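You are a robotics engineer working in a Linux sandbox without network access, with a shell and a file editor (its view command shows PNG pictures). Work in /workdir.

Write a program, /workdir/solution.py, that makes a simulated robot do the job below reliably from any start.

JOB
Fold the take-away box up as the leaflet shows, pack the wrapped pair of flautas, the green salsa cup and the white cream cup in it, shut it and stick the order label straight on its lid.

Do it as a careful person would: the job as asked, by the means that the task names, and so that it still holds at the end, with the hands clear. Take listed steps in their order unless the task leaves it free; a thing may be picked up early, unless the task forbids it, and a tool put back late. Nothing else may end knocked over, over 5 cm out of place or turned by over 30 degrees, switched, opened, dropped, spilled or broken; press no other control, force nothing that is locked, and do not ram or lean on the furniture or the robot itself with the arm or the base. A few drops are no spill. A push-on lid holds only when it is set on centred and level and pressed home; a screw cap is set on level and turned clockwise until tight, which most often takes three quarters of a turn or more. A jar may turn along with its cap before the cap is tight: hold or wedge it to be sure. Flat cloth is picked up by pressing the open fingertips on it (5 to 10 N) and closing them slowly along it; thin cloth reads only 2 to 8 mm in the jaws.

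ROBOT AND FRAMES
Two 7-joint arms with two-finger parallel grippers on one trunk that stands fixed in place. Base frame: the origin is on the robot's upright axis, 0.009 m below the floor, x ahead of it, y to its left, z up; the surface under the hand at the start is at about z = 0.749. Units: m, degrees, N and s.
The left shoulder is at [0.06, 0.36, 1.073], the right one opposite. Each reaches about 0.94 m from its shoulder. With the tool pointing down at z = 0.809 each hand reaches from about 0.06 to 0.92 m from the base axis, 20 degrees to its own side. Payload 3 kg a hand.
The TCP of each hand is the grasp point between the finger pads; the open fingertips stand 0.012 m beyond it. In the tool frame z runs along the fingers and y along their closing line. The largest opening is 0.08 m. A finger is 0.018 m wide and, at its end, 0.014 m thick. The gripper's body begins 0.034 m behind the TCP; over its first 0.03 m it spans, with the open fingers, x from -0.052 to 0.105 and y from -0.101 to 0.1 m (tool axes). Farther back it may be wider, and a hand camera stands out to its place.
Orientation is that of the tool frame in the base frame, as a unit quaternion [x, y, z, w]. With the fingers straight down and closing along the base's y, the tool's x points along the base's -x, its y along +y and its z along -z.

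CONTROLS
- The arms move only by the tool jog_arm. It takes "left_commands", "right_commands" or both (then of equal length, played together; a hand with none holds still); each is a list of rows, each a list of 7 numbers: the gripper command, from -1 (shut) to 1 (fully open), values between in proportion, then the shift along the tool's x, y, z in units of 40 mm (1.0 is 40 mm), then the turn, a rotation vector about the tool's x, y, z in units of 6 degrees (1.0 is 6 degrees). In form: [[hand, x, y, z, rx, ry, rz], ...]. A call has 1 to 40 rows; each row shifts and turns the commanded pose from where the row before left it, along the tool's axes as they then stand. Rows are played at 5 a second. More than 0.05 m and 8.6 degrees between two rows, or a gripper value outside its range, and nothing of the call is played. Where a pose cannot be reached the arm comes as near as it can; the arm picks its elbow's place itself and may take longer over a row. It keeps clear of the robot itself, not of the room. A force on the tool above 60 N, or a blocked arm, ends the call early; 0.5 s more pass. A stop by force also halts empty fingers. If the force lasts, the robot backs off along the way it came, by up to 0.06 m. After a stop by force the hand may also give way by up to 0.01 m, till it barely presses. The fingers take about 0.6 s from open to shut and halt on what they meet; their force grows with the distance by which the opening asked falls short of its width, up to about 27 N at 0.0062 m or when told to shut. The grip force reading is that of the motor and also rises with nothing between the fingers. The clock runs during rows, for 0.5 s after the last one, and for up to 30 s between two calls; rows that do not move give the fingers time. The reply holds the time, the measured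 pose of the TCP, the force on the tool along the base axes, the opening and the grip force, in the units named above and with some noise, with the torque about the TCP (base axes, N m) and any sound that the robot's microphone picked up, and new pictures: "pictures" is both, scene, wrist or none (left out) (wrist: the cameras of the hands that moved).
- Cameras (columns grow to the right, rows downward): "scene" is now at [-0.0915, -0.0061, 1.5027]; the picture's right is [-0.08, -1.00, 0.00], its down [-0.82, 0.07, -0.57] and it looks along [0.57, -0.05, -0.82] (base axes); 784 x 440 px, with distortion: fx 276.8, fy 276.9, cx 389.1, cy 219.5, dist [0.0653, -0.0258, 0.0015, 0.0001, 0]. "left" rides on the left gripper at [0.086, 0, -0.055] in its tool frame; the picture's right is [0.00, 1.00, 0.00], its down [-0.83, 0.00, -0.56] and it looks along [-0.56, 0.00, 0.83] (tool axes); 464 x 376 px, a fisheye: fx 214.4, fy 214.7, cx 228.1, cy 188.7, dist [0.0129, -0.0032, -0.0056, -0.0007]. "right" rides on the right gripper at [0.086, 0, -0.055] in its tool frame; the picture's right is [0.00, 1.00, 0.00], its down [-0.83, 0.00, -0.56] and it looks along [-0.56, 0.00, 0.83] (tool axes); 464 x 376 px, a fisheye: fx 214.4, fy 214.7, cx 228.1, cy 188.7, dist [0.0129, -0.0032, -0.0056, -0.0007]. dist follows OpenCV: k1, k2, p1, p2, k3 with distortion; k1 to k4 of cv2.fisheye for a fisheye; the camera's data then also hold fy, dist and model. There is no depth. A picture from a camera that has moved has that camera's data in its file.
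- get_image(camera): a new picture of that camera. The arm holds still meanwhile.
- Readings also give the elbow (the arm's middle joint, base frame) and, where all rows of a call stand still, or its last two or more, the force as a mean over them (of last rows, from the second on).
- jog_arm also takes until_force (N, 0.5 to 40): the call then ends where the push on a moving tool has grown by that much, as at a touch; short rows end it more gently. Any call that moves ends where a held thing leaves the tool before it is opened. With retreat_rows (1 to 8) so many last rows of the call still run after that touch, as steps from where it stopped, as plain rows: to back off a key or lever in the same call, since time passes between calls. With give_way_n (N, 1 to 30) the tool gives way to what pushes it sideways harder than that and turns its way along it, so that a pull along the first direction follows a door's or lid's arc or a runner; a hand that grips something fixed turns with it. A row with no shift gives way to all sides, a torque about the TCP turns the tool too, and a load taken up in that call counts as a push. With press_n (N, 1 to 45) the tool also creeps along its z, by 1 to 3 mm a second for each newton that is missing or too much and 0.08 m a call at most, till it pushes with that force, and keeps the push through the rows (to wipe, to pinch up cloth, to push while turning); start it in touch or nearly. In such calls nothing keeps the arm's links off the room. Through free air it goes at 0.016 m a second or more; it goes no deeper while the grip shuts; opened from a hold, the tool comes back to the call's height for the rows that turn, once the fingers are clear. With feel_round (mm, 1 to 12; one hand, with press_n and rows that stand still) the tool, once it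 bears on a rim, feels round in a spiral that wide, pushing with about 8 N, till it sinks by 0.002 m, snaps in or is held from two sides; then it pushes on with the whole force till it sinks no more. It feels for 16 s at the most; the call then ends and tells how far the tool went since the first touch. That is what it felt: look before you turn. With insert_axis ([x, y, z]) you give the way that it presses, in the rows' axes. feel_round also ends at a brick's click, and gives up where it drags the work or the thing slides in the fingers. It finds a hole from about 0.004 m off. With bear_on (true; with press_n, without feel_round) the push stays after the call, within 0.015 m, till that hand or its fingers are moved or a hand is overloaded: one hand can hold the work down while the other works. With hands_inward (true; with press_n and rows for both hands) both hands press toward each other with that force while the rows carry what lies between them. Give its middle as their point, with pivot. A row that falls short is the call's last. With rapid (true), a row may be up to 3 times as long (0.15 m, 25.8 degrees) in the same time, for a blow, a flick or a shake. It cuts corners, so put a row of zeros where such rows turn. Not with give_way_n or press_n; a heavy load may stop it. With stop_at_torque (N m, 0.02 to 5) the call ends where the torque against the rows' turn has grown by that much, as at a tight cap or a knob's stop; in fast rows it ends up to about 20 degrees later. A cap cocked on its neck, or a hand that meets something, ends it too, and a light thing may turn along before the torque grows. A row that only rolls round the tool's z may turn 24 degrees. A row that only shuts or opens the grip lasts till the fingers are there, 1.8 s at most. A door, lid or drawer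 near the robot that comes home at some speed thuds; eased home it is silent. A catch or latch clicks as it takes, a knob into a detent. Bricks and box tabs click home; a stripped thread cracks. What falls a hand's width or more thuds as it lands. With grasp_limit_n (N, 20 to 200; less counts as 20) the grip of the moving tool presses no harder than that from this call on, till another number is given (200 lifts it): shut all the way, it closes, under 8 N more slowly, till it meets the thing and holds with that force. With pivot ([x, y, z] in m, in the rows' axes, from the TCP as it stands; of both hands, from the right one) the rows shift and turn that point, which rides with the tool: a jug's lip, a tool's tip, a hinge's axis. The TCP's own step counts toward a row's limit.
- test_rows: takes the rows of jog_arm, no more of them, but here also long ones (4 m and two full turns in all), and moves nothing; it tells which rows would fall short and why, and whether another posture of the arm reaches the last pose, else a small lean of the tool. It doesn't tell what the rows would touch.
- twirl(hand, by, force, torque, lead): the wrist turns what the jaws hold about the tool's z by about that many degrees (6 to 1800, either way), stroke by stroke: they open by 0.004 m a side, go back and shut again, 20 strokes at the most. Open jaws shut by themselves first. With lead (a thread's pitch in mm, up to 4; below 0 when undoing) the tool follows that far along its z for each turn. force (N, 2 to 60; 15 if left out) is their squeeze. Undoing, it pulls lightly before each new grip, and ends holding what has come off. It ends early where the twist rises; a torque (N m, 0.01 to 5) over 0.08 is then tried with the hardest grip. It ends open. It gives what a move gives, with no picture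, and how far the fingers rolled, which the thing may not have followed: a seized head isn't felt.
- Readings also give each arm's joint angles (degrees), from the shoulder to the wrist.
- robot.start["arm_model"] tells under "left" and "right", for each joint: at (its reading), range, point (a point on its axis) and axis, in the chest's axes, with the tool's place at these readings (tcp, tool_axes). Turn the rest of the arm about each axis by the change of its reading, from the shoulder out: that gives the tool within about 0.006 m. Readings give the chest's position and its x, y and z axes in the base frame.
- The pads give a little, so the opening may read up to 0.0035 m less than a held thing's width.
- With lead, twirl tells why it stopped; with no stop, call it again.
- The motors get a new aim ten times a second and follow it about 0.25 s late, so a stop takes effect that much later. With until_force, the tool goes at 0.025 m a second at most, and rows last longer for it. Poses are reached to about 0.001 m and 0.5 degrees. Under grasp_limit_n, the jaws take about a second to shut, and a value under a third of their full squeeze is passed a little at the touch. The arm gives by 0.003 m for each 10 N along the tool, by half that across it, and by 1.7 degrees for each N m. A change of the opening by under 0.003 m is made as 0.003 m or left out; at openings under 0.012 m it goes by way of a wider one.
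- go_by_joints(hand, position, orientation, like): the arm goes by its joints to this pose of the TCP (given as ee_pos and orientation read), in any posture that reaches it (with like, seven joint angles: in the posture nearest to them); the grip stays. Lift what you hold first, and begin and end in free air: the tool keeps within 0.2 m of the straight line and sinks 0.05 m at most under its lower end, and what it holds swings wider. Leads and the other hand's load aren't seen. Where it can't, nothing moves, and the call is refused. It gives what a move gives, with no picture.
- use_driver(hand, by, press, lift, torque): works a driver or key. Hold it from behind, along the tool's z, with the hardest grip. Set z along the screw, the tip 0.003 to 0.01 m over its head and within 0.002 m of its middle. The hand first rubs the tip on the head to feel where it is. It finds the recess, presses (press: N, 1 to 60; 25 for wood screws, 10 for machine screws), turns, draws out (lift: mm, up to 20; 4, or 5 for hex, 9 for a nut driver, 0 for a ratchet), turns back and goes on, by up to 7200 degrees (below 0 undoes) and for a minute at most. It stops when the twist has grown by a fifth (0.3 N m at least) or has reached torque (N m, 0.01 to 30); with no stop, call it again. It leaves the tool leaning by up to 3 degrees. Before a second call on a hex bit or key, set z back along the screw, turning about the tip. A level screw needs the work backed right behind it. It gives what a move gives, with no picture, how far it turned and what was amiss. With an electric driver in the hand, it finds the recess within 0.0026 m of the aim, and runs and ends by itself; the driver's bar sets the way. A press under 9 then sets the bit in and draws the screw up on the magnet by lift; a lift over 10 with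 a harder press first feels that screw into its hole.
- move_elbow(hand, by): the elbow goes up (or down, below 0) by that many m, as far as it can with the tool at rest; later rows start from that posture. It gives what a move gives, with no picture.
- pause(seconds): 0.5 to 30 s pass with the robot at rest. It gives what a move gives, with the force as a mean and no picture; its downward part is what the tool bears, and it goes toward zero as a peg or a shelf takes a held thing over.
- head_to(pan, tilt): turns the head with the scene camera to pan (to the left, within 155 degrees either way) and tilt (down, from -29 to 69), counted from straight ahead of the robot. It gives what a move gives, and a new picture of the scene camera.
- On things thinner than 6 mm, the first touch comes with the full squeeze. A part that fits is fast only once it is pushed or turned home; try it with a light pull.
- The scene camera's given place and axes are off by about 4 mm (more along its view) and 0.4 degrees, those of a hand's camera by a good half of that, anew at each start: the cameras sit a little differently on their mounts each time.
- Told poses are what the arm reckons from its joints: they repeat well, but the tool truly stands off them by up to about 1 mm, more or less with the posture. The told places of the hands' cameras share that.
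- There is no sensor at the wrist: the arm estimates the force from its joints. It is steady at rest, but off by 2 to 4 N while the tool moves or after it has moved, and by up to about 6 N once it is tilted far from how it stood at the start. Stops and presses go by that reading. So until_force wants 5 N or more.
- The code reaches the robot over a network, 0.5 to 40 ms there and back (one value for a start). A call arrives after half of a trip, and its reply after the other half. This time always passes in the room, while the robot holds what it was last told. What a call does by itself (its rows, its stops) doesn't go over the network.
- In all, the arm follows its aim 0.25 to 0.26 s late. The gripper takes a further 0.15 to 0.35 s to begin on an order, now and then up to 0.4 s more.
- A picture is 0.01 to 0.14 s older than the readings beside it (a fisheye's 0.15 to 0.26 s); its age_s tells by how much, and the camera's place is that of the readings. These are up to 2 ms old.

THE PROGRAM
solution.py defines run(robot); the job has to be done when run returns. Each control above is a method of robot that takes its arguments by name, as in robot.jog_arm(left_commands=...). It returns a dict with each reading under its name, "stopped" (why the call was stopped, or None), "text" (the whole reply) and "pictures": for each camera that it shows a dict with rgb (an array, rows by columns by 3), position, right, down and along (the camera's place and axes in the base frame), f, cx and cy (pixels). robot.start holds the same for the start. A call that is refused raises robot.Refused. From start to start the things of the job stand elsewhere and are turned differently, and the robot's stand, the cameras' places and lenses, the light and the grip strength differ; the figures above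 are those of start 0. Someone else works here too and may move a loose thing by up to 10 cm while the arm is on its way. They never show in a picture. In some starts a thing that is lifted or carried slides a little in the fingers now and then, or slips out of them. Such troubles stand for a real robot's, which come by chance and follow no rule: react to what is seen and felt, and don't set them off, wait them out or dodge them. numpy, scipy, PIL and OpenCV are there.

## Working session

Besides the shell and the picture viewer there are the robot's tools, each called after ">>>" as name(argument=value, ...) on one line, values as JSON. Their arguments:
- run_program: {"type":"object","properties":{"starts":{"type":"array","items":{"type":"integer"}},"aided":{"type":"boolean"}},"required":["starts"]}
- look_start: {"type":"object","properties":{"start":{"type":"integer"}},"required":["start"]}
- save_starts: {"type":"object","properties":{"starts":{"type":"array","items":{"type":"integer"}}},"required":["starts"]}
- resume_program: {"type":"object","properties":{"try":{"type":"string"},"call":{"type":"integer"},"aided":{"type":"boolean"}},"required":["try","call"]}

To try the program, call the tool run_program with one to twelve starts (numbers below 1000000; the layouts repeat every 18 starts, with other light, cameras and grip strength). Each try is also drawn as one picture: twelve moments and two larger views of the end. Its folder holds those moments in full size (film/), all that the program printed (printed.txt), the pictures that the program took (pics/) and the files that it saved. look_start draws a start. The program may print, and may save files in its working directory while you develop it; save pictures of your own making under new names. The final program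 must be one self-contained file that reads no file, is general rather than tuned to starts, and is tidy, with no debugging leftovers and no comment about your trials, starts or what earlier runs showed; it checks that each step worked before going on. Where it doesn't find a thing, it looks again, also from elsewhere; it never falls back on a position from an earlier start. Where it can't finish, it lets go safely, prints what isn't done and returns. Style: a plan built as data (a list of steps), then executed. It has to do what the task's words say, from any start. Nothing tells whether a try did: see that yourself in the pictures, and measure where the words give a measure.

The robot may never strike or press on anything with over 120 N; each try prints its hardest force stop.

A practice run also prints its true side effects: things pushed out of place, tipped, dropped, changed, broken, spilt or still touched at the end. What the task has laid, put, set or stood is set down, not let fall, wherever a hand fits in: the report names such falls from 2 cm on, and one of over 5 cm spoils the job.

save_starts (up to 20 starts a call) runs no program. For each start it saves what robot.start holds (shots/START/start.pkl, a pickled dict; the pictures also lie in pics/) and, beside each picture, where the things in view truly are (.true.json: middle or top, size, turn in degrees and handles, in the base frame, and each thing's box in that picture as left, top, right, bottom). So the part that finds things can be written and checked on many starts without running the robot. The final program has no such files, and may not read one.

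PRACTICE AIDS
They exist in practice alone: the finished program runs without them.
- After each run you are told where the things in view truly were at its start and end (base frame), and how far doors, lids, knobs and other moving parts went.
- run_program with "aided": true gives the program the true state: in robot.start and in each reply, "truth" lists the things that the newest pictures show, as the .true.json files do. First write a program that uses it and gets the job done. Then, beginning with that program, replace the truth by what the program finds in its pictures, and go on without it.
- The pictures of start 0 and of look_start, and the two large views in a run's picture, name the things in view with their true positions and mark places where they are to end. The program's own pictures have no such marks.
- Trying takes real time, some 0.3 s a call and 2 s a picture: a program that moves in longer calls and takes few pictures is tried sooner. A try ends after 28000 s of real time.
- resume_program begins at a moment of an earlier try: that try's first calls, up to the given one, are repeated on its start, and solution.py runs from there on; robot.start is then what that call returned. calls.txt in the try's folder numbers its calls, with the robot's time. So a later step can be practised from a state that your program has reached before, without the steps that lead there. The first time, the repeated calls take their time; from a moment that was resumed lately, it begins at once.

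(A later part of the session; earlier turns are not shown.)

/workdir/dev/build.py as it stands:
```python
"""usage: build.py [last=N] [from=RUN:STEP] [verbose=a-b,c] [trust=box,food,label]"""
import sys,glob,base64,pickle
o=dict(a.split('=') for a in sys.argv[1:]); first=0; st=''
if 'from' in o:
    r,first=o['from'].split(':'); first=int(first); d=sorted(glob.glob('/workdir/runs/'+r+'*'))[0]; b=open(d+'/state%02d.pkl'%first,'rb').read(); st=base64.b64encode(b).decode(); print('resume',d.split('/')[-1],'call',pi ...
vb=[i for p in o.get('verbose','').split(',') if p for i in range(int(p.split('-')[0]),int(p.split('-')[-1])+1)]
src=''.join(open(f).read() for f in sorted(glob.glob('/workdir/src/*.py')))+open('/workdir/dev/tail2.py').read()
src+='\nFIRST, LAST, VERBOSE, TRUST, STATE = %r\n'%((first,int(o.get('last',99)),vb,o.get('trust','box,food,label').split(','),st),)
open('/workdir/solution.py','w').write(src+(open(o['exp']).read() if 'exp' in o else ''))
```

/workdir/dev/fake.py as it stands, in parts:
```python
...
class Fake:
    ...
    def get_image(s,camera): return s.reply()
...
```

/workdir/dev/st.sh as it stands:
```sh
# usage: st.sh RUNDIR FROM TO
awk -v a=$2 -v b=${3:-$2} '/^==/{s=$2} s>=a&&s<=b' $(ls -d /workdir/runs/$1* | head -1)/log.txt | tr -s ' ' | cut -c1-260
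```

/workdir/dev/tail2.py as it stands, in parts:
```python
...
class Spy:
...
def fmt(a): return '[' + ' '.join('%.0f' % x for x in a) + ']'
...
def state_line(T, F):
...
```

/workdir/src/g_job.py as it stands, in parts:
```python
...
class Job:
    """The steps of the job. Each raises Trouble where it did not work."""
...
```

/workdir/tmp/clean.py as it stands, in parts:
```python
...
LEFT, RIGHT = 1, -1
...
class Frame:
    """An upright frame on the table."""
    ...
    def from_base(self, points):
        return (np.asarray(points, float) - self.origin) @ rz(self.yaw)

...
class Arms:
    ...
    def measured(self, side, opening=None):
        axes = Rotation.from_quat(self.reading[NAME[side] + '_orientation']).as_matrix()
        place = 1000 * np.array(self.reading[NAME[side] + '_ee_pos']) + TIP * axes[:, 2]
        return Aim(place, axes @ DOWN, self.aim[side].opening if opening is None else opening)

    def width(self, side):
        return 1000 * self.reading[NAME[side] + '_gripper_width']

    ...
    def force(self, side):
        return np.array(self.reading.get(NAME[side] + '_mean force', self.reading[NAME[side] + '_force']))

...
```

```bash
cd /workdir && sh dev/st.sh 134 28 32 | cut -c1-260; sed -n 1,400p src/b_motion.py | sed -n '/class Arms/,$p'
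```

```text
== 28 hold the right wall @373
 look 44 left right box[-1 -1 1] y0 t0 BW=90 LIW=94 LLW=80 LWT=85 RLW=81 flaut[33 0 16] y0 t0 salsa[-22 -58 15] y53 t0 cream[-21 30 15] y4 t0
 box [451 -216 1] moved 3 err [ 1.1 -1.6 -0.3] L -56/nan
 t546 R[-40 -95 92] w27.6 
 look 45 left right box[-1 2 1] y0 t0 BW=90 LWT=85 RLW=81 flaut[33 3 16] y0 t0 salsa[-22 -55 15] y53 t0 cream[-21 33 15] y4 t0
 box [452 -215 0] moved 1 err [ 1.5 -1.3 -0.5] 
 t550 R[-40 -95 32] w27.6 
 t552 R[-40 -95 32] w9.4 g42 
 t553 R[-40 -95 32] w9.4 g42 
== 29 make room @383
 t553 R[-40 -95 34] w9.4 g42 
 t556 R[-40 -95 34] w9.5 g42 
 t556 R[-40 -95 32] w9.4 g42 
 t557 R[-40 -95 32] w9.4 g42 
== 30 raise the lid @387
 t560 L[184 20 217] w59.5 
 t562 L[184 20 97] w59.5 
 t567 L[63 20 170] w59.5 
 t569 L[147 20 214] w59.5 
 t572 L[70 150 215] w79.6 
 look 46 left box[-3 1 2] y0 t0 BW=91 LLW=80 RLW=81 TF=70 flaut[32 3 16] y0 t0 salsa[-22 -55 15] y54 t0 cream[-22 32 15] y5 t0
 box [447 -129 -0] moved 3 err [ 0.5 -2. -0.4] L -27/nan TF 66/70
== 31 shut the lid @394
 t575 L[98 10 257] w61.6 :: box[1 2 2] y0 t0 BW=91 L=-29 RLW=81 TF=70 flaut[34 4 16] y0 t0 salsa[-19 -55 15] y54 t0 cream[-20 33 15] y5 t0
 t577 L[49 10 176] d[1 -0 2] w61.7 :: box[1 2 1] y0 t0 BW=91 L=-22 LLW=80 RLW=81 TF=114 flaut[34 4 16] y0 t0 salsa[-19 -55 15] y54 t0 cream[-20 33 15] y5 t0
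 t581 L[68 10 160] w39.4 F[1 1 5] :: box[-0 2 1] y0 t0 BW=90 L=-4 LLW=80 RLW=81 TF=114 flaut[34 4 16] y0 t0 salsa[-19 -54 15] y54 t0 cream[-20 33 15] y5 t0
 t582 L[68 10 150] w47.6 F[-2 1 6] :: box[1 2 1] y0 t0 BW=91 LLW=80 RLW=81 TF=114 flaut[34 4 16] y0 t0 salsa[-19 -54 15] y54 t0 cream[-20 33 15] y5 t0
 t584 R[-37 -94 32] w26.4 :: box[1 2 1] y0 t0 BW=91 LLW=80 RLW=81 RWT=88 TF=114 flaut[34 4 16] y0 t0 salsa[-19 -54 15] y54 t0 cream[-20 33 15] y5 t0
 t585 R[-40 -94 92] w26.4 :: box[1 2 1] y0 t0 BW=91 LLW=80 RLW=81 RWT=88 TF=114 flaut[34 4 16] y0 t0 salsa[-19 -54 15] y54 t0 cream[-20 33 15] y5 t0
 t587 R[-20 -205 170] w80.0 :: box[1 2 1] y0 t0 BW=91 LIW=94 LLW=80 LWT=85 RLW=81 RWT=88 TF=113 flaut[35 4 16] y0 t0 salsa[-19 -54 15] y54 t0 cream[-19 33 15] y5 t0
 t590 L[32 10 111] w68.3 F[0 1 6] :: box[-4 1 1] y0 t0 BW=91 L=28 LIW=92 LLW=84 LWT=88 RLW=84 RWT=88 TF=112 flaut[30 2 16] y0 t0 salsa[-24 -56 15] y54 t0 cream[-24 32 15] y5 t0
 t591 L[19 10 97] w62.1 g2 F[0 -1 6] :: box[2 1 1] y0 t0 BW=91 L=53 LIW=92 LLW=88 LWT=88 RLW=88 RWT=88 TF=119 flaut[34 2 16] y0 t0 salsa[-19 -56 15] y53 t0 cream[-20 33 15] y4 t0
 t593 L[12 10 84] d[0 -0 2] w62.4 g4 F[1 1 8] :: box[2 1 1] y0 t0 BW=91 L=66 LIW=92 LWT=88 RWT=88 TF=115 flaut[34 2 16] y0 t0 salsa[-20 -56 15] y53 t0 cream[-20 32 15] y5 t0
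 t595 L[10 10 79] w80.0 :: box[3 2 1] y-1 t0 BW=91 L=76 LIW=92 LWT=88 TF=100 flaut[34 3 16] y0 t0 salsa[-19 -56 15] y53 t0 cream[-19 33 15] y4 t0
 t596 L[7 10 65] d[2 -1 4] w79.3 F[-3 2 13] :: box[2 1 1] y-1 t0 BW=91 L=91 LIW=92 LWT=88 RWT=88 TF=88 flaut[34 2 16] y0 t0 salsa[-20 -56 15] y53 t0 cream[-19 33 15] y4 t0
 t598 L[7 10 105] w80.0 :: box[1 2 1] y-1 t0 BW=91 L=91 LIW=92 LWT=88 RWT=88 flaut[32 3 16] y0 t0 salsa[-21 -55 15] y53 t0 cream[-21 34 15] y4 t0
== 32 check the lid @420
 t601 L[70 40 200] w80.0 
 by joints left [40 23 5 104 -3 53 -134] None
 look 47 left right box[1 2 1] y-1 t0 BW=91 L=91 LWT=88 RWT=88 flaut[32 3 16] y0 t0 salsa[-21 -55 15] y53 t0 cream[-21 34 15] y4 t0
 box [448 -128 -1] moved 2 err [ 0.3 -1.3 -0.3] L 91/91
END box[-0 1 1] y0 t0 BW=91 L=91 LIW=92 LWT=88 RWT=88 flaut[32 3 16] y1 t0 salsa[-21 -56 15] y54 t0 cream[-22 33 15] y5 t0
class Arms:
    """Plays lists of aims as rows, and keeps the commanded poses and the last readings."""

    def __init__(self, robot):
        self.robot = robot
        self.reading = robot.start
        self.clicks = 0
        self.aim = {side: self.measured(side, min(self.width(side), 80.0)) for side in NAME}

    def measured(self, side, opening=None):
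        axes = Rotation.from_quat(self.reading[NAME[side] + '_orientation']).as_matrix()
        place = 1000 * np.array(self.reading[NAME[side] + '_ee_pos']) + TIP * axes[:, 2]
        return Aim(place, axes @ DOWN, self.aim[side].opening if opening is None else opening)

    def width(self, side):
        return 1000 * self.reading[NAME[side] + '_gripper_width']

    def squeeze(self, side):
        return self.reading[NAME[side] + '_grasp_force']

    def force(self, side):
        return np.array(self.reading.get(NAME[side] + '_mean force', self.reading[NAME[side] + '_force']))

    def take(self, reply):
        """Keeps a reply's readings and tells why its call was stopped, if it was."""
        self.reading = reply
        self.clicks += sum(line.count('click') for line in reply['text'].splitlines() if line.startswith('heard'))
        return reply['stopped']

    def rest(self, seconds):
        self.take(self.robot.pause(seconds=seconds))

    def steps(self, paths, speed, ease=False):
        """One aim a row for each hand, so that the hands pass their aims in step."""
        paths = {side: [self.aim[side]] + path for side, path in paths.items()}
        steps = {side: [] for side in paths}
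        for i in range(max(map(len, paths.values())) - 1):
            legs = {side: (path[min(i, len(path) - 1)], path[min(i + 1, len(path) - 1)]) for side, path in paths.items()}
            count = max(row_count(side, *leg, speed, ease) for side, leg in legs.items())
            for side, leg in legs.items():
                steps[side] += between(side, *leg, count, ease)
        if ease:  # the fingers lag behind the arm, so they get their orders a row early
            steps = {side: [a.but(opening=b.opening) for a, b in zip(aims, aims[1:] + aims[-1:])]
                     for side, aims in steps.items()}
        return steps

    def arrive(self, side, aims):
        """Notes the commanded pose. Rows are relative, so it is taken from the readings where it may have strayed."""
        aim, now = aims[-1], self.measured(side, aims[-1].opening)
        way, miss = (np.linalg.norm(now.place - other.at((0, 0, 0))) for other in (self.aim[side], aim))
        fell_short = re.search(NAME[side] + ' hand out of reach', self.reading['text'])
        free = np.linalg.norm(self.force(side)) < 6
        strayed = miss > 1.2 or np.linalg.norm(turn_between(aim.axes, now.axes)) > 0.8
        self.aim[side] = now if strayed and (free and way > 80 or fell_short and (free or miss > 8)) else aim

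    def move(self, paths, frame=BASE, speed=240.0, wait=0, ease=False, **options):
        """Leads the hands through their lists of aims. Tells whether a touch ended it."""
        steps = self.steps({side: [frame.aim(aim) for aim in path] for side, path in paths.items()}, speed, ease)
        steps = {side: aims + aims[-1:] * wait for side, aims in steps.items()}
        if all(aims[0].opening for aims in steps.values()):
            options['grasp_limit_n'] = NO_LIMIT
        while any(steps.values()):
            commands = {NAME[side] + '_commands': [row(a, b) for a, b in zip([self.aim[side]] + aims, aims[:40])]
                        for side, aims in steps.items()}
            stop = self.take(self.robot.jog_arm(**commands, **options))
            if not stop:
                for side, aims in steps.items():
                    self.arrive(side, aims[:40])
                steps = {side: aims[40:] for side, aims in steps.items()}
                continue
            asked, self.aim = self.aim, {side: self.measured(side, min(self.width(side), 80.0)) for side in NAME}
            for side in NAME:
                self.aim[side].opening = steps.get(side, [asked[side]])[-1].opening
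            if 'until_force' in options and 'as much as was asked' in stop:
                return True
            if 'left the tool' not in stop:
                raise Trouble(stop)
            # Card that slides between open fingers is reported as lost; the grips are checked by their width.
            done = int(re.search(r'row (\d+)', stop).group(1)) if 'row ' in stop else 40
            rest = {side: steps[side][done:] or steps[side][-1:] if side in steps else [asked[side]] for side in NAME}
            steps = self.steps(rest, max(speed, 60.0))
        return False

    def settle_arm(self, side, aim, like):
        """Takes the hand to an aim by the arm's joints, into a posture like the given one."""
        stop = self.take(self.robot.go_by_joints(
            hand=NAME[side], position=(aim.at((0, 0, -TIP)) / 1000).tolist(),
            orientation=Rotation.from_matrix(aim.axes).as_quat().tolist(), like=like))
        self.aim[side] = self.measured(side)
        if stop:
            raise Trouble(stop)

    def untwist(self, side):
        """Swings a free arm's elbow back into the upright plane; left alone it wanders into a joint's limit."""
        for _ in range(2):
            shoulder, lift, twist, *rest = map(float, self.reading[NAME[side] + '_joint angles'])
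            if abs(twist) > 20:
                with suppress(self.robot.Refused):
                    self.settle_arm(side, self.aim[side], [shoulder + twist, lift, 0.0, *rest])
```

```bash
cd /workdir && cat > tmp/probe.py <<'E'

def run(robot):
    spy = Spy(robot); job = Job(spy); A = job.arms
    F = Frame(447, -128, 750, 0)
    spy.get_image(camera='left'); spy.get_image(camera='right')
    m = A.measured(LEFT)
    print('L', fmt(F.from_base(m.place)), 'w', A.width(LEFT), 'F', A.force(LEFT), robot.start.get('stopped'), state_line(spy.T, F))
E
python dev/build.py trust= exp=tmp/probe.py
```

```text
(no output)
```

>>> resume_program(try="133_start74", call=403, aided=true)

```text
start 74: the program ran to its end; ended at 586 s after 2 calls; force stops 0; side effects: order box lid is still touched; order box flap is still touched; picture: runs/135_start74/film.png
truly, at the start (base frame, m): take-away box middle [0.484, -0.249, 0.751], turned -120.0 degrees; wrapped pair of flautas middle [0.453, 0.158, 0.77], turned 64.0 degrees; take-away box inside top [0.487, -0.251, 0.753], turned -120.0 degrees; green salsa cup middle [0.526, 0.074, 0.769], turned 64.0 degrees; white cream cup middle [0.563, 0.151, 0.769], turned 64.0 degrees; order label middle [0.526, -0.589, 0.825], turned -68.0 degrees; take-away box right outer wall middle [0.418, -0.361, 0.751], turned to 0.0 degrees (shut 90.0, open 0.0); take-away box right wall top middle [0.4, -0.391, 0.751], turned to 0.0 degrees (shut 90.0, open 0.0); take-away box right back ear middle [0.501, -0.401, 0.751], turned to 0.0 degrees (shut 90.0, open 0.0); take-away box right front ear middle [0.343, -0.308, 0.751], turned to -0.0 degrees (shut 90.0, open 0.0); pink prep board middle [0.506, 0.132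, 0.754], turned 64.0 degrees; take-away box back wall middle [0.564, -0.296, 0.751], turned to -0.0 degrees (shut 90.0, open 0.0); take-away box front wall middle [0.404, -0.202, 0.751], turned to 0.0 degrees (shut 90.0, open 0.0); take-away box right inner wall middle [0.383, -0.42, 0.751], turned to 0.0 degrees (shut 90.0, open 0.0); take-away box left front ear middle [0.467, -0.097, 0.751], turned to -0.0 degrees (shut 90.0, open 0.0); take-away box right lid wing middle [0.588, -0.438, 0.751], turned to 0.0 degrees (shut 90.0, open 0.0)
truly, at the end (base frame, m): take-away box middle [0.455, -0.126, 0.751], turned -90.0 degrees; wrapped pair of flautas middle [0.489, -0.125, 0.766], turned 90.0 degrees; take-away box inside top [0.459, -0.126, 0.753], turned -90.0 degrees; green salsa cup middle [0.433, -0.181, 0.765], turned 145.0 degrees; white cream cup middle [0.434, -0.093, 0.765], turned 94.0 degrees; order label middle [0.526, -0.589, 0.825], turned -68.0 degrees; take-away box tuck flap middle [0.422, -0.126, 0.889], turned to 97.6 degrees (shut 90.0, open 0.0); take-away box lid middle [0.478, -0.126, 0.862], turned to 36.3 degrees (shut 90.0, open 0.0); take-away box left lid wing middle [0.46, -0.038, 0.849], turned to 86.7 degrees (shut 90.0, open 0.0); take-away box right lid wing middle [0.459, -0.214, 0.849], turned to 86.7 degrees (shut 90.0, open 0.0); take-away box left wall top middle [0.455, -0.031, 0.815], turned to 87.4 degrees (shut 90.0, open 0.0); take-away box front wall middle [0.393, -0.126, 0.783], turned to 89.6 degrees (shut 90.0, open 0.0); take-away box back wall middle [0.516, -0.126, 0.783], turned to 91.1 degrees (shut 90.0, open 0.0); take-away box right wall top middle [0.454, -0.221, 0.815], turned to 88.2 degrees (shut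 90.0, open 0.0); take-away box left inner wall middle [0.455, -0.035, 0.784], turned to 92.0 degrees (shut 90.0, open 0.0); take-away box left outer wall middle [0.455, -0.027, 0.783], turned to 89.6 degrees (shut 90.0, open 0.0)
truly, parts that move: take-away box right outer wall turns from 90 (shut) to 0 (open) degrees: 0 at the start, 0 to 90.8 on the way, 89.6 at the end; take-away box right wall top turns from 90 (shut) to 0 (open) degrees: 0 at the start, 0 to 99.5 on the way, 88.2 at the end; take-away box right back ear turns from 90 (shut) to 0 (open) degrees: 0 at the start, 0 to 132.2 on the way, 89.6 at the end; take-away box right front ear turns from 90 (shut) to 0 (open) degrees: -0 at the start, -0 to 138.4 on the way, 89.5 at the end; take-away box back wall turns from 90 (shut) to 0 (open) degrees: -0 at the start, -0 to 135 on the way, 91.1 at the end; take-away box front wall turns from 90 (shut) to 0 (open) degrees: 0 at the start, -14 to 89.8 on the way, 89.6 at the end; take-away box right inner wall turns from 90 (shut) to 0 (open) degrees: 0 at the start, 0 to 113 on the way, 91.3 at the end; take-away box left front ear turns from 90 (shut) to 0 (open) degrees: -0 at the start, -0 to 139.4 on the way, 89.5 at the end
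L [-1 9 123] w 69.7 F [-0.7  0.8  4.8] None box[8 2 1] y0 t0 BW=91 L=36 LIW=92 LLW=87 LWT=87 RLW=87 RWT=88 TF=98 flaut[42 3 16] y0 t0 salsa[-14 -53 15] y55 t0 cream[-13 35 15] y4 t0
```

>>> resume_program(try="133_start74", call=405, aided=true)

```text
start 74: the program ran to its end; ended at 588 s after 2 calls; force stops 0; side effects: order box lid is still touched; order box flap is still touched; picture: runs/136_start74/film.png
truly, at the start (base frame, m): take-away box middle [0.484, -0.249, 0.751], turned -120.0 degrees; wrapped pair of flautas middle [0.453, 0.158, 0.77], turned 64.0 degrees; take-away box inside top [0.487, -0.251, 0.753], turned -120.0 degrees; green salsa cup middle [0.526, 0.074, 0.769], turned 64.0 degrees; white cream cup middle [0.563, 0.151, 0.769], turned 64.0 degrees; order label middle [0.526, -0.589, 0.825], turned -68.0 degrees; take-away box right outer wall middle [0.418, -0.361, 0.751], turned to 0.0 degrees (shut 90.0, open 0.0); take-away box right wall top middle [0.4, -0.391, 0.751], turned to 0.0 degrees (shut 90.0, open 0.0); take-away box right back ear middle [0.501, -0.401, 0.751], turned to 0.0 degrees (shut 90.0, open 0.0); take-away box right front ear middle [0.343, -0.308, 0.751], turned to -0.0 degrees (shut 90.0, open 0.0); pink prep board middle [0.506, 0.132, 0.754], turned 64.0 degrees; take-away box back wall middle [0.564, -0.296, 0.751], turned to -0.0 degrees (shut 90.0, open 0.0); take-away box front wall middle [0.404, -0.202, 0.751], turned to 0.0 degrees (shut 90.0, open 0.0); take-away box right inner wall middle [0.383, -0.42, 0.751], turned to 0.0 degrees (shut 90.0, open 0.0); take-away box left front ear middle [0.467, -0.097, 0.751], turned to -0.0 degrees (shut 90.0, open 0.0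); take-away box right lid wing middle [0.588, -0.438, 0.751], turned to 0.0 degrees (shut 90.0, open 0.0)
truly, at the end (base frame, m): take-away box middle [0.459, -0.128, 0.751], turned -90.0 degrees; wrapped pair of flautas middle [0.491, -0.127, 0.766], turned 90.0 degrees; green salsa cup middle [0.436, -0.183, 0.765], turned 144.0 degrees; white cream cup middle [0.437, -0.094, 0.765], turned 94.0 degrees; order label middle [0.526, -0.589, 0.825], turned -68.0 degrees; take-away box tuck flap middle [0.405, -0.127, 0.842], turned to 100.5 degrees (shut 90.0, open 0.0); take-away box lid middle [0.466, -0.128, 0.842], turned to 61.6 degrees (shut 90.0, open 0.0); take-away box front wall middle [0.397, -0.127, 0.783], turned to 88.8 degrees (shut 90.0, open 0.0); take-away box left lid wing middle [0.455, -0.04, 0.821], turned to 88.4 degrees (shut 90.0, open 0.0); take-away box left wall top middle [0.459, -0.033, 0.815], turned to 87.4 degrees (shut 90.0, open 0.0); take-away box right lid wing middle [0.454, -0.215, 0.821], turned to 88.4 degrees (shut 90.0, open 0.0); take-away box left front ear middle [0.425, -0.032, 0.782], turned to 89.5 degrees (shut 90.0, open 0.0); take-away box right wall top middle [0.458, -0.223, 0.815], turned to 88.2 degrees (shut 90.0, open 0.0); take-away box left inner wall middle [0.459, -0.036, 0.784], turned to 92.0 degrees (shut 90.0, open 0.0); take-away box back wall middle [0.52, -0.128, 0.783], turned to 91.2 degrees (shut 90.0, open 0.0); take-away box left outer wall middle [0.459, -0.029, 0.783], turned to 89.6 degrees (shut 90.0, open 0.0)
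truly, parts that move: take-away box right outer wall turns from 90 (shut) to 0 (open) degrees: 0 at the start, 0 to 0 on the way, 0 at the end; take-away box right wall top turns from 90 (shut) to 0 (open) degrees: 0 at the start, 0 to 88.2 on the way, 88.2 at the end; take-away box right back ear turns from 90 (shut) to 0 (open) degrees: 0 at the start, 0 to 0 on the way, 0 at the end; take-away box right front ear turns from 90 (shut) to 0 (open) degrees: -0 at the start, -0 to -0 on the way, -0 at the end; take-away box back wall turns from 90 (shut) to 0 (open) degrees: -0 at the start, -0 to 91.2 on the way, 91.2 at the end; take-away box front wall turns from 90 (shut) to 0 (open) degrees: 0 at the start, 0 to 89.6 on the way, 88.8 at the end; take-away box right inner wall turns from 90 (shut) to 0 (open) degrees: 0 at the start, 0 to 0 on the way, 0 at the end; take-away box left front ear turns from 90 (shut) to 0 (open) degrees: -0 at the start, -0 to 89.5 on the way, 89.5 at the end
L [-16 7 89] w 62.9 F [ 3.1  2.3 21.5] None box[12 0 1] y0 t0 BW=91 L=62 LIW=92 LLW=88 LWT=87 RLW=88 RWT=88 TF=100 flaut[44 1 16] y0 t0 salsa[-11 -55 15] y54 t0 cream[-10 34 15] y4 t0
```

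```bash
cd /workdir && cat src/f_aims.py | sed -n '1,86p;119,200p' && sed -n '/def push_flautas/,/def pack_cup/p;/def take_label/,$p' src/g_job.py
```

```text
# ---------------------------------------------------------------- places for the hands
# They lie in the box frame and are written for the right hand; the left one takes them mirrored.

ASIDE = Aim((-20, -205, 170), rx(25), 80)
ON_BACK_WALL = Aim((95, -38, CARD), ry(38), 80, (-9, 0, 0))
LID_TOP = 65.5

# How far the work reaches out to a side at the height of the board or the feeder: v against u.
FLAP_SWEEP = ((-100, -80, 75, 130), (170, 252, 252, 170))
FLAT_FLAP = ((-72, -62, 62, 72), (160, 238, 238, 160))
WALL_WORK = ((-195, -25, 115, 175), (215, 330, 335, 225))
WING_WORK = ((-70, -50, 105, 125), (210, 330, 330, 210))
OVER_BOARD = ((-120, -30, 105, 140), (220, 275, 275, 220))
PACKING = ((-150, -80, 200, 260), (110, 200, 200, 110))
SHUT_BOX = ((-80, -70, 200, 210), (100, 118, 118, 100))
LABEL_WORK = ((-130, -95, 5, 40), (210, 415, 415, 210))
WALL_GRIP = ((-110, -90, 30, 50), (110, 235, 235, 110))


def in_corner(end, z, slack=0.0):
    """The shut fingers in the blank's corner between the side flap and its back (1) or front (-1) ear."""
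    return Aim((end * (75 + slack), -151 - slack, z), rx(-12) @ rz(90), 0, (-9, 0, 0))


def in_gap(z, slack=0.0):
    """The shut fingers in the blank's gap between the back ear and the wing."""
    return Aim((133.5 + 0.4 * slack, -130.5 - 1.1 * slack, z), rz(90))


def under_front_edge(rise, lean, inward=0, radius=184.5):
    """The near finger at the edge of the flat front wall, as it rises about the back crease."""
    return Aim((HALF_DEPTH - radius * cos(rise), -75, 1.3 + radius * sin(rise)),
               ry(-lean) @ rx(-inward) @ rz(90), 80, (0, 40, -10))


def round_front_wall(tilt, slope, opening=0, v=-75, out=-10):
    """The jaws round the front wall, with the floor tilted about the back crease and the wall at that slope."""
    return Aim((HALF_DEPTH - 123 * cos(tilt) - 40 * cos(slope), v, 1.3 + 123 * sin(tilt) + 40 * sin(slope)),
               ry(slope - 90) @ rx(out) @ rz(90), opening, (0, 0, -6))


def round_side_wall(opening, u=-40, z=32, pitch=-6):
    return Aim((u, -95, z), ry(pitch), opening)


def at_ear(u, v, z, lean, opening=0, turn=0, across=0):
    """The inner edge of the fingertips, reaching in from the side."""
    return Aim((u, v, z), rz(turn) @ rx(lean) @ rz(-90), opening, (9, across, 0))


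def at_side_wall(u, v, z, lean, opening=46, turn=0, roll=0):
    """The near finger's tip on the outside of the side wall."""
    return Aim((u, v, z), rz(turn) @ ry(-roll) @ rx(lean) @ rz(-90), opening, (9, -opening / 2, 0))


def on_side_wall(z):
    """The open fingers, lying across the top of the side wall."""
    return Aim((-2, -97, z), rx(62) @ rz(-90), 70, (-9, 0, -10))


def astride_side(v, z, lean, opening=46, u=-9):
    """The outer finger's pad, with the jaws across the side wall."""
    return Aim((u, v, z), rx(lean), opening, (0, -opening / 2, 0))


def round_side_flap(rise, bend, opening=8, depth=35):
    """The jaws loosely round the inner wall, with the outer wall risen and the flap bent by these angles."""
    slope = rise + bend
    return astride_side(-HALF_WIDTH - WALL * cos(rise) - depth * cos(slope) - 1.3 * sin(slope),
                        1.3 + WALL * sin(rise) + depth * sin(slope) - 1.3 * cos(slope), 96 - slope, opening, -5)


def at_wing(u, v, z=106):
    return Aim((u, v, z), rx(68) @ rz(90))


def lid_point(lid, short=0.0, tuck=0.0, along=0.0, off=1.3):
    """A point so far off the card: on the lid, short of its front crease, or along the tuck flap."""
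    def way(angle):
        return np.array([-sin(angle), 0, cos(angle)])

    return (62, 0, 64.3) + (119.5 - short) * way(lid) + along * way(lid + tuck) + off * way(lid + tuck - 90)




def round_about(place, step=110):
    """A place, and four others around it."""
    return [np.add(place, (x * step, y * step, 0)) for x, y in ((0, 0), (1, 0), (0, 1), (-1, 0), (0, -1))]


def round_label(place, dip=0, roll=0, opening=0):
    """The jaws above and below the label's near right corner, coming from the right."""
    return Aim(place, ry(roll) @ rx(90 - dip), opening)


TUCKING = ((42, 106, 45), (48, 113, 45), (54, 118, 45), (60, 118, 45), (65, 117, 41), (70, 113, 33))
BESIDE_LID = Aim((70, -150, 215), rx(20) @ rz(90), 80)
OVER_LID = upright(70, -40, 200, 80, 180)
CLEAR_OF_SIDE = {RIGHT: (astride_side(-175, 130, 45), at_side_wall(0, -215, 130, 38, 80)),
                 LEFT: (astride_side(-250, 125, 25),)}
# For the side being folded: the other hand's grip, and the edge and angle by which it tilts the box.
HOLDS = {RIGHT: (round_front_wall(0, 90, v=-80, out=27).but((0, 0, 1)), 230, 12),
         LEFT: (round_side_wall(0, -32, 27, 0), 99.6, 15)}
    def push_flautas(self):
        """A finger pushes the flautas to the back wall, while the right hand holds the box down."""
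        left, right = self.hand(LEFT), self.hand(RIGHT)
        self.stand_by(RIGHT, ASIDE)
        self.see_box([RIGHT])
        v = -np.clip(self.see_packed(FLAUTAS, 0, 0)[1], -20, 30)
        right(on_side_wall(130).but((0, -70, 0)), on_side_wall(80))
        right(on_side_wall(56), speed=15, until_force=8)
        right(self.here(RIGHT).but((0, 0, -2)), wait=1)
        left(upright(-90, v, 90, 80, 90), speed=120)
        left(upright(-90, v, 30, 80, 90), speed=70)
        left(upright(-90, v, 20, 80, 90), upright(-46, v, 20, 80, 90), speed=30)
        left(upright(-56, v, 20, 80, 90), upright(-56, v, 100, 80, 90), speed=80)
        self.stand_by(RIGHT, on_side_wall(90), on_side_wall(130).but((0, -70, 0)), ASIDE)
        self.see_box([RIGHT])
        need(self.see_packed(FLAUTAS, 20, 0)[0] > 24, 'the flautas leave no room for the cups')
        left(upright(-30, -200, 150, 80, 90))

    def pack_cup(self, name, side):
    def take_label(self):
        """Peels the label off its feeder, holds it over the lid and sees how it hangs in the fingers."""
        eyes, shown = self.eyes, round_label((-35, -60, 120))
        eyes.label = self.search(RIGHT, round_about(eyes.label.origin), FEEDER_HEIGHT + 110, eyes.find_label, 'label')
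        hand, corner = self.hand(RIGHT, eyes.label), round_label((-48, -26, 0), 32, opening=40)
        hand(Aim((-80, -50, 35), rx(30), 40), corner.but((-5, -30, 0)), speed=150)
        hand(corner, speed=50)
        hand(corner.but(opening=0), wait=6)
        hand(corner.but((52, 0, 112), opening=0), speed=40)
        self.box_moved([LEFT])
        self.move({RIGHT: [round_label((0, -240, 190), 15), shown.but((0, 0, 65))], LEFT: [OVER_LID]}, speed=120)
        self.hand(RIGHT)(shown, speed=50)
        self.hand(LEFT)(upright(75, 30, 150, 80, 170), speed=120)
        grip = Frame(*eyes.box.to_base(shown.place), eyes.box.yaw)
        hang = eyes.find_held_label(eyes.look('left'), grip)
        need(hang, 'the label is not in the fingers')
        self.label_slip = grip.from_base(hang.origin)[0], hang.yaw - grip.yaw

    def lay_label(self):
        """The label's drooping far end is set on the lid and pinned there, then the right fingers slide off it."""
        def held(u, roll, opening=0):
            return round_label((u - ahead, -59.5 - abs(turn), 110), 0, roll, opening).turned(rz(turn), (-41, -60, 0))

        def pin(z):
            return upright(47, 36, z, 36, 170)

        left, right = self.hand(LEFT), self.hand(RIGHT)
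        ahead, askew = self.label_slip
        turn = -askew - 1.4  # the sagging label turns to the left as it lies down
        right(held(-41, 0), held(-41, 6), held(-41, 12), held(-41, 18), held(-38, 18), speed=30)
        left(pin(100), speed=80)
        left(pin(72), speed=40)
        left(pin(63), speed=15, wait=3)
        right(held(-38, 18, 24), wait=4)
        right(held(-82, 18, 24), speed=20)
        right(held(-95, 10, 24).but((0, -60, 55)), ASIDE, speed=150)
        left(pin(72), speed=10)
        self.see_laid_label()

    def see_laid_label(self):
        eyes = self.eyes
        for aim in (upright(0, 20, 150, 80, 180), upright(0, 20, 150, 80, 90), upright(0, 20, 150, 80)):
            self.hand(LEFT)(aim, speed=120)
            self.see_box(NAME, 'lid')
            eyes.label = eyes.fit_label(eyes.look('left'), Frame(*eyes.box.to_base((0, -36, LID_TOP)), eyes.box.yaw))
            if eyes.label:
                return
        raise Trouble('the label is not on the lid')

    def press_label(self):
        """Dabs the label down along its middle, then along its edges."""
        eyes, hand = self.eyes, self.hand(LEFT)
        u0, v0, _ = eyes.box.from_base(eyes.label.origin)
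        for opening, places in ((0, (47, 28, 9, -9, -28, -47)), (36, (-47, -28, -9, 9, 28, 47, -35))):
            hand(upright(u0 + places[0], -v0, 90, opening), speed=150)
            for u in places:
                hand(upright(u0 + u, -v0, 76, opening), speed=80)
                hand(upright(u0 + u, -v0, 61 + u / 40, opening), speed=20, wait=1)
                hand(upright(u0 + u, -v0, 76, opening), speed=20)
        hand(upright(0, -40, 150, 80), speed=120)
        self.see_laid_label()
        need(abs(eyes.label.yaw - eyes.box.yaw) < 6, 'the label is not straight')
```

```bash
cd /workdir && for d in runs/116_* runs/118_* runs/129_* runs/130_*; do awk -v d=${d#runs/} '/^== .* shut the lid/{s=1;t=0;n=0} s&&/TOUCH/{t++} s&&/^== .* check the lid/{c=1} c&&/look/{print d, "touch",t, $5,$6,$7,$8; exit}' $d/log.txt; done | awk '{printf "%s t%s %s %s | ", $1,$3,$4,$5} NR%4==0{print ""}'; cat dev/dryall.sh; sed -n 1,200p dev/fake.py | cut -c1-220
```

```text
116_start18 t0 box[-2 1 | 116_start19 t0 box[2 1 | 116_start21 t0 box[1 1 | 116_start22 t0 box[2 2 | 
116_start23 t0 box[-2 1 | 116_start25 t0 box[-4 2 | 116_start27 t0 box[-3 -1 | 116_start28 t0 box[-3 0 | 
116_start31 t0 box[-4 3 | 118_start20 t0 box[-5 1 | 118_start26 t0 box[-4 0 | 118_start29 t0 box[-3 1 | 
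118_start34 t0 box[-5 2 | 118_start37 t0 box[0 4 | 118_start40 t0 box[-2 -1 | 118_start41 t0 box[-4 1 | 
118_start57 t0 box[-1 2 | 118_start60 t0 box[-4 1 | 118_start63 t0 box[-4 1 | 129_start24 t0 box[-6 1 | 
129_start36 t0 box[-1 1 | 129_start38 t0 box[-5 -1 | 129_start39 t0 box[-5 1 | 129_start42 t0 box[-1 3 | 
129_start43 t0 box[3 0 | 129_start44 t0 box[5 2 | 129_start45 t0 box[-4 0 | 129_start46 t0 box[-3 1 | 
129_start47 t0 box[-4 0 | 129_start48 t0 box[-4 0 | 129_start49 t0 box[-3 -1 | 130_start37 t0 box[2 1 | 
130_start41 t0 box[-5 1 | 130_start50 t0 box[-5 0 | 130_start52 t0 box[-2 1 | 130_start53 t0 box[-2 1 | 
# per layout: worst warning of each kind per step
mkdir -p /workdir/tmp/d; cd /workdir
for n in ${@:-$(seq 0 17)}; do echo $n; done | xargs -P2 -I{} sh -c 'mkdir -p tmp/d/{}; WD=/workdir/tmp/d/{} python dev/fake.py {} > tmp/d/{}.txt 2>&1'
python - $@ <<'P'
import re,sys
for n in sys.argv[1:] or range(18):
    w={};s=0;x=''
    for l in open(f'/workdir/tmp/d/{n}.txt'):
        if l.startswith('=='): s=int(l.split()[1]); what=l
        if 'TROUBLE' in l or 'Error' in l: x+=l
        for k,v,p in re.findall(r'(\w+):(-?\d+)\(([^)]*)\)',l):
            if k=='food' and 'pack' in what or k=='feeder' and 'take the label' in what and p[1]=='f': continue
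            if (s,k) not in w or int(v)<w[s,k][0]: w[s,k]=(int(v),p)
    print(n,'|',' '.join('%d:%s%d(%s)'%(*k,*v) for k,v in w.items()),x)
P
"""Offline dry run: kinematics, clearances and a sketch. usage: fake.py START [program]"""
import sys, pickle, json, glob, os, numpy as np, cv2
sys.path.insert(0,'/workdir/dev')
from kin import frames,to_q,to_read
from scipy.spatial import cKDTree, ConvexHull
from scipy.spatial.transform import Rotation as Rot
def hull_pts(v,d=7):
    v=np.array(v,float); H=ConvexHull(v); out=[]
    for s in H.simplices:
        a,b,c=v[s]; n=int(max(np.linalg.norm(b-a),np.linalg.norm(c-a),np.linalg.norm(c-b))/d)+1
        i,j=np.meshgrid(np.arange(n+1),np.arange(n+1)); m=i+j<=n
        out.append(a+np.outer(i[m]/n,b-a)+np.outer(j[m]/n,c-a))
    p=np.vstack([v]+out); _,k=np.unique(np.round(p/(d*.7)),axis=0,return_index=True); return np.vstack([v,p[k]])
def slab(*lv): return [(x,y,-up) for up,x0,x1,y0,y1 in lv for x in (x0,x1) for y in (y0,y1)]
def cyl(r,u0,u1): return [(r*np.cos(a),r*np.sin(a),-u) for a in np.arange(16)*np.pi/8 for u in (u0,u1)]
BLOCK_Y=float(os.environ.get('BY',35))
PARTS={'body':hull_pts(slab((46,-15,15,-98,98),(62,-21,21,-102,102),(100,-28,28,-98,98),(112,-28,28,-85,85))),
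 'block':hull_pts(slab((50,-52,-28,-BLOCK_Y,BLOCK_Y),(95,-52,-28,-BLOCK_Y,BLOCK_Y))),
 'cam':hull_pts(slab((57,80,100,-15,15),(75,70,110,-15,15),(95,80,100,-15,15))),
 'stalk':hull_pts(slab((76,70,80,-10,10),(90,70,80,-10,10),(98,25,30,-10,10),(112,25,30,-10,10))),
 'wrist':hull_pts(cyl(44,112,200),10)}
FINGER=hull_pts(slab((0,-9,9,0,13.5),(37,-10,10,0,25),(50,-10,10,0,25)),3)
def hand_parts(w):
    return dict(PARTS,fA=FINGER+[0,w/2,0],fB=FINGER*[1,-1,1]-[0,w/2,0])
def capsules(h,T):
    P=lambda k,*p:T[k][:3,:3]@np.array(p,float)+1000*T[k][:3,3]
    pr=(0,-60,-120) if h=='right' else (60,0,-120)
    return {'up':(P(3,0,0,-316),P(3,0,0,-70),62),'elb':(P(4,0,0,-60),P(4,0,0,60),60),'fore':(P(5,0,0,-340),P(5,0,0,-210),58),
      'fore2':(P(5,0,60,-200),P(5,0,90,-30),36),'w5':(P(5,0,0,0),P(5,0,82,0),48),'w7':(P(7,0,0,-42),P(7,0,0,60),46),'knob':(P(8,0,0,-120),P(8,*pr),28)}
def cap_pts(c):
    return {k:(a+np.linspace(0,1,12)[:,None]*(b-a),r) for k,(a,b,r) in c.items()}
class Fake:
    fake=True
    class Refused(Exception): pass
    def __init__(s,n,prog=None):
        s.start=pickle.load(open(f'/workdir/shots/{n%18}/start.pkl','rb')); s.prog=prog
        s.q={h:to_q(h,s.start[h+'_joint angles']) for h in ('left','right')}; s.home={h:s.q[h].copy() for h in s.q}
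        s.lim={h:np.sort(np.stack([to_q(h,np.array(s.start['arm_model'][h]['range'])[:,k]) for k in (0,1)]),0) for h in s.q}
        s.cmd={h:(np.array(s.start[h+'_ee_pos']),Rot.from_quat(s.start[h+'_orientation']).as_matrix()) for h in s.q}
        s.w={h:80. for h in s.q}; s.t=0; s.box=None; s.ang={}; s.snaps=[]; s.n=0; s.quiet=False; s.worst={}
        th={}
        for f in sum([glob.glob(f'/workdir/shots/{n%18+k}/pics/*.true.json') for k in (36,18,0)],[]):
            for t in json.load(open(f))['things']: th[t['name']]=t
        s.th=th; s.start['truth']=list(th.values()); s.z=1000*th['take-away box']['foot_top_z'][0]
        def blk(c,yaw,size,z0,z1):
            v=np.array([(a*size[0]/2,b*size[1]/2,z) for a in (-1,1) for b in (-1,1) for z in (z0,z1)])
            return hull_pts(v)@Rot.from_euler('z',yaw,degrees=True).as_matrix().T+[c[0],c[1],s.z]
        l=th['order label']; a=np.radians(l['yaw']+90)
        s.obs={'feeder':blk(1000*np.array(l['centre'][:2])+28*np.array([np.cos(a),np.sin(a)]),l['yaw'],(120,120),0,75)}
        s.obs['food']=np.vstack([blk(1000*np.array(th[k]['centre']),th[k]['yaw'],1000*np.array(th[k]['size']),8,34) for k in ('wrapped pair of flautas','green salsa cup','white cream cup')])
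        s.tree={k:cKDTree(v) for k,v in s.obs.items()}
    def ik(s,h,p,R):
        q=s.q[h].copy(); lo,hi=s.lim[h]+np.radians([[1],[-1]]); hi[3]=-np.radians(32)
        for it in range(40):
            T=frames(h,q); e=np.r_[p-T[8][:3,3],.3*Rot.from_matrix(R@T[8][:3,:3].T).as_rotvec()]
            if it>1 and np.linalg.norm(e)<2e-5: break
            J=np.array([np.r_[np.cross(T[i][:3,2],T[8][:3,3]-T[i][:3,3]),.3*T[i][:3,2]] for i in range(1,8)]).T
            W=np.diag(np.clip(np.minimum(q-lo,hi-q)/.12,.02,1))
            Ji=W@J.T@np.linalg.inv(J@W@J.T+1e-5*np.eye(6))
            dq=Ji@e; dq*=min(1,.15/(np.abs(dq).max()+1e-9))
            q=np.clip(q+dq*(.4 if it<3 else 1)+(np.eye(7)-Ji@J)@(s.home[h]-q)*(.003 if it==0 else 0),lo,hi)
        s.q[h]=q; return np.linalg.norm(e)*1000
    def geo(s,h):
        T=frames(h,s.q[h]); R=T[8][:3,:3]; p=1000*T[8][:3,3]+12*R[:,2]
        g={k:(v@R.T+p,0) for k,v in hand_parts(s.w[h]).items()}; g.update(cap_pts(capsules(h,T))); return g
    def clear(s,m):
        G={h:s.geo(h) for h in s.q}
        def upd(k,d,what):
            if k not in m or d<m[k][0]: m[k]=(d,what)
        Rt={k:(cKDTree(p),r,p.mean(0),np.linalg.norm(p-p.mean(0),axis=1).max()) for k,(p,r) in G['right'].items()}
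        for k,(p,r) in G['left'].items():
            c=p.mean(0); rad=np.linalg.norm(p-c,axis=1).max()
            for k2,(t,r2,c2,rad2) in Rt.items():
                if np.linalg.norm(c-c2)-rad-rad2-r-r2<60: upd('arms',t.query(p,distance_upper_bound=200)[0].min()-r-r2,k+'/'+k2)
        for h in G:
            for k,(p,r) in G[h].items():
                if k[0]!='f' or k[1]=='o': upd('table',p[:,2].min()-r-s.z,h[0]+k)
                upd('platform',np.hypot(np.maximum(p[:,0]-167,0),np.maximum(p[:,2]-740,0)).min()-r,h[0]+k)
                if p[:,2].min()-r-s.z<110:
                    for o,t in s.tree.items(): upd(o,t.query(p,distance_upper_bound=100)[0].min()-r,h[0]+k)
            d=np.degrees(np.minimum(s.q[h]-s.lim[h][0],s.lim[h][1]-s.q[h])); upd('joint',d.min(),h[0]+str(d.argmin()+1))
    def jog_arm(s,left_commands=None,right_commands=None,**kw):
        C={h:c for h,c in (('left',left_commands),('right',right_commands)) if c}; m={}; s.n+=1; err=0
        for i in range(len(list(C.values())[0])):
            for h,c in C.items():
                r=np.array(c[i]); p,R=s.cmd[h]; assert np.linalg.norm(r[1:4])<=1.25 and abs(r[0])<=1
                s.cmd[h]=(p+R@r[1:4]*.04,R@Rot.from_rotvec(np.radians(6*r[4:])).as_matrix()); s.w[h]=40*(r[0]+1)
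                err=max(err,s.ik(h,*s.cmd[h]))
            s.t+=.2; s.clear(m)
        s.t+=.5; lim=dict(arms=13,table=-7,feeder=12,food=8,joint=4,platform=10)
        bad={k:v for k,v in m.items() if v[0]<lim[k]}
        if err>1: bad['IK']=(-err,'')
        for k,v in bad.items():
            if k not in s.worst or v[0]<s.worst[k][0]: s.worst[k]=(round(v[0]),v[1],s.n)
        return s.reply(' '.join('%s:%.0f(%s)'%(k,*v) for k,v in bad.items())+(''.join(' '+str(to_read(h,s.q[h]).round().astype(int).tolist()) for h in C) if os.environ.get('J') else ''))
    def reply(s,text=''):
        r={'t':s.t,'stopped':None,'text':text,'pictures':{}}
        for h in s.q:
            r.update({h+'_ee_pos':s.cmd[h][0],h+'_orientation':Rot.from_matrix(s.cmd[h][1]).as_quat(),h+'_force':[0,0,0],h+'_grasp_force':0,h+'_gripper_width':s.w[h]/1000,h+'_joint angles':to_read(h,s.q[h]).round()})
        return r
    def go_by_joints(s,hand,position,orientation,like):
        s.q[hand]=to_q(hand,like); s.cmd[hand]=(np.array(position),Rot.from_quat(orientation).as_matrix()); e=s.ik(hand,*s.cmd[hand]); s.t+=3; return s.reply('IK %.0f'%e)
    def get_image(s,camera): return s.reply()
    def pause(s,seconds): s.t+=seconds; return s.reply()
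    def state(s,F,ang):
        s.ang.update(ang); out={k:F.to_base(v) for k,v in zip(s.prog['PANELS'],s.prog['folded'](s.ang))}; G={h:s.geo(h) for h in s.q}; o=[]
        for k,v in out.items():
            n=np.cross(v[1]-v[0],v[-1]-v[0]); n/=np.linalg.norm(n); t=cKDTree(hull_pts(np.vstack([v+n*1.3,v-n*1.3]),4))
            for h in G:
                for p,(pts,r) in G[h].items():
                    d=t.query(pts,distance_upper_bound=100)[0].min()-r
                    if d<(3 if p in('fA','fB') else 9): o.append('%s%s-%s:%.0f'%(h[0],p,k,d))
        s.prog['log']('   #%d near'%len(s.snaps),', '.join(o)); s.snaps.append((F,out,G))
    def draw(s,idx,path='/workdir/tmp/m.png'):
        rows=[]
        for i in idx:
            F,out,G=s.snaps[i]; row=[]
            for ax,ay,oy in (((0,-1,0),(0,0,-1),400),((1,0,0),(0,0,-1),400),((0,-1,0),(-1,0,0),280)):
                sc=.7; im=np.full((int(440*sc),int(640*sc),3),255,np.uint8)
                pr=lambda P:((F.from_base(P)@np.array([ax,ay]).T+[320,oy])*sc).round().astype(np.int32)
                def poly(P,col,r=0,a=.25):
                    q=pr(P)
                    if r: q=np.vstack([q+(sc*r*np.array([np.cos(t),np.sin(t)])).astype(np.int32) for t in np.arange(16)*np.pi/8])
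                    q=cv2.convexHull(q); l=im.copy(); cv2.fillPoly(l,[q],col); cv2.addWeighted(l,a,im,1-a,0,im); cv2.polylines(im,[q],True,col,1,cv2.LINE_AA)
                for v in s.obs.values(): poly(v,(90,90,90))
                for h,col in (('left',(200,60,0)),('right',(0,0,220))):
                    for p,r in G[h].values(): poly(p,col,r,.1 if r else .2)
                for v in out.values(): poly(v,(0,140,0),0,.15)
                if ay[2]: cv2.line(im,(0,int(oy*sc)),(999,int(oy*sc)),(0,0,0))
                cv2.putText(im,str(i),(3,15),0,.5,(0,0,0)); im[:,-1]=0; row.append(im)
            rows.append(np.hstack(row))
        cv2.imwrite(path,np.vstack(rows))
if __name__=='__main__':
    os.chdir(os.environ.get('WD','/workdir/tmp')); prog={}; exec(open('/workdir/solution.py').read(),prog)
    f=Fake(int(sys.argv[1]),prog)
    for d in os.environ.get('Q','').split():
        for l in open(glob.glob('/workdir/runs/%s*/joints.txt'%d)[0]):
            h='left' if l[0]=='1' else 'right'; f.q[h]=to_q(h,eval(l[l.rindex('['):])); T=frames(h,f.q[h])[8]; f.cmd[h]=(T[:3,3],T[:3,:3])
        f.start.update(f.reply())
    prog['run'](f)
    import re
    print(re.sub(r' d\[[^]]*\] e\S+| F\[[^]]*\]','',open('log.txt').read()))
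    if len(sys.argv)>2: f.draw([int(a) for a in sys.argv[2:]])
```

```bash
cd /workdir && sed -n '1,/class Arms/p' src/b_motion.py; sed -n '/def find_box/,/def /p' src/e_find.py
```

```text
# ---------------------------------------------------------------- poses and motion

LEFT, RIGHT = 1, -1
NAME = {LEFT: 'left', RIGHT: 'right'}
SHOULDER = {LEFT: np.array([60.0, 360.0]), RIGHT: np.array([60.0, -360.0])}
TIP = 12.0
HOLDING_FORCE, NO_LIMIT = 35, 200
DOWN = np.diag([-1.0, 1.0, -1.0])
MIRROR = np.diag([1.0, -1.0, 1.0])


class Trouble(Exception):
    """A step did not go as planned."""


def sin(angle):
    return np.sin(np.radians(angle))


def cos(angle):
    return np.cos(np.radians(angle))


def wrap(angle, period=360.0):
    return (angle + period / 2) % period - period / 2


def rx(a):
    return np.array([[1, 0, 0], [0, cos(a), -sin(a)], [0, sin(a), cos(a)]])


def ry(a):
    return np.array([[cos(a), 0, sin(a)], [0, 1, 0], [-sin(a), 0, cos(a)]])


def rz(a):
    return np.array([[cos(a), -sin(a), 0], [sin(a), cos(a), 0], [0, 0, 1]])


def turn_between(a, b):
    """The rotation vector, in a's axes, that turns a into b."""
    return Rotation.from_matrix(a.T @ b).as_rotvec(degrees=True)


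class Aim:
    """A place for a point of the hand, with the hand's attitude and opening.

    The attitude is the turn from the upright hand that has its camera toward -x.
    The point is given in tool axes from the middle between the fingertips.
    """

    def __init__(self, place, attitude, opening=0.0, point=(0, 0, 0)):
        self.place = np.array(place, float)
        self.attitude = attitude
        self.opening = opening
        self.point = np.array(point, float)

    @property
    def axes(self):
        return self.attitude @ DOWN

    def at(self, point):
        return self.place + self.axes @ (np.array(point, float) - self.point)

    def but(self, shift=(0, 0, 0), back=0.0, opening=None):
        """The same aim, shifted, drawn back along the fingers or opened otherwise."""
        return Aim(self.place + shift - back * self.axes[:, 2], self.attitude,
                   self.opening if opening is None else opening, self.point)

    def turned(self, turn, about):
        return Aim(turn @ (self.place - about) + about, turn @ self.attitude, self.opening, self.point)

    def on(self, side):
        """This aim, written for the right side, on the given side."""
        if side == RIGHT:
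            return self
        return Aim(MIRROR @ self.place, MIRROR @ self.attitude @ MIRROR, self.opening, MIRROR @ self.point)


class Frame:
    """An upright frame on the table."""

    def __init__(self, x, y, z, yaw):
        self.origin = np.array([x, y, z], float)
        self.yaw = float(yaw)

    def to_base(self, points):
        return np.asarray(points, float) @ rz(self.yaw).T + self.origin

    def from_base(self, points):
        return (np.asarray(points, float) - self.origin) @ rz(self.yaw)

    def gap(self, other):
        """How far a point 60 mm from the origin may move on the way to the other frame."""
        return np.linalg.norm(self.origin - other.origin) + 60 * abs(sin(self.yaw - other.yaw))

    def aim(self, aim):
        return Aim(self.to_base(aim.place), rz(self.yaw) @ aim.attitude, aim.opening, aim.point)


BASE = Frame(0, 0, 0, 0)


def lean_and_yaw(attitude, side):
    """Splits an attitude into a lean and a yaw within the wrist's range on that side."""
    up = attitude[:, 2]
    axis = np.array([-up[1], up[0], 0.0])
    lean = axis * np.arctan2(np.hypot(*up[:2]), up[2]) / max(np.hypot(*up[:2]), 1e-9)
    rest = Rotation.from_rotvec(-lean).as_matrix() @ attitude
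    return lean, wrap(np.degrees(np.arctan2(rest[1, 0], rest[0, 0])) + 45 * side) - 45 * side


def row(start, end):
    """The jog row that leads from one aim to the next."""
    shift = (end.at((0, 0, -TIP)) - start.at((0, 0, -TIP))) @ start.axes
    return [end.opening / 40 - 1, *(shift / 40), *(turn_between(start.axes, end.axes) / 6)]


def between(side, start, end, count, ease=False):
    """So many evenly spaced aims from start to end. With ease the opening changes evenly too."""
    (lean0, yaw0), (lean1, yaw1) = lean_and_yaw(start.attitude, side), lean_and_yaw(end.attitude, side)
    origin, opening = start.at(end.point), start.opening if ease else end.opening
    return [Aim(origin + share * (end.place - origin),
                Rotation.from_rotvec(lean0 + share * (lean1 - lean0)).as_matrix() @ rz(yaw0 + share * (yaw1 - yaw0)),
                opening + share * (end.opening - opening), end.point) for share in np.arange(1, count + 1) / count]


def row_count(side, start, end, speed, ease):
    way = max(np.linalg.norm(end.place - start.at(end.point)), ease * abs(end.opening - start.opening))
    count = max(1, int(np.ceil(way / (speed / 5))))
    while True:
        aims = [start] + between(side, start, end, count)
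        rows = np.array([row(a, b) for a, b in zip(aims, aims[1:])])
        if np.linalg.norm(rows[:, 1:4], axis=1).max() < 1.15 and np.linalg.norm(rows[:, 4:], axis=1).max() < 1.35:
            return count
        count += 1


class Arms:
    def find_box(self, views, *loose):
        """Measures the box's place and the angles of the named creases. Tells how far the place was off."""
        def shape(values):
```

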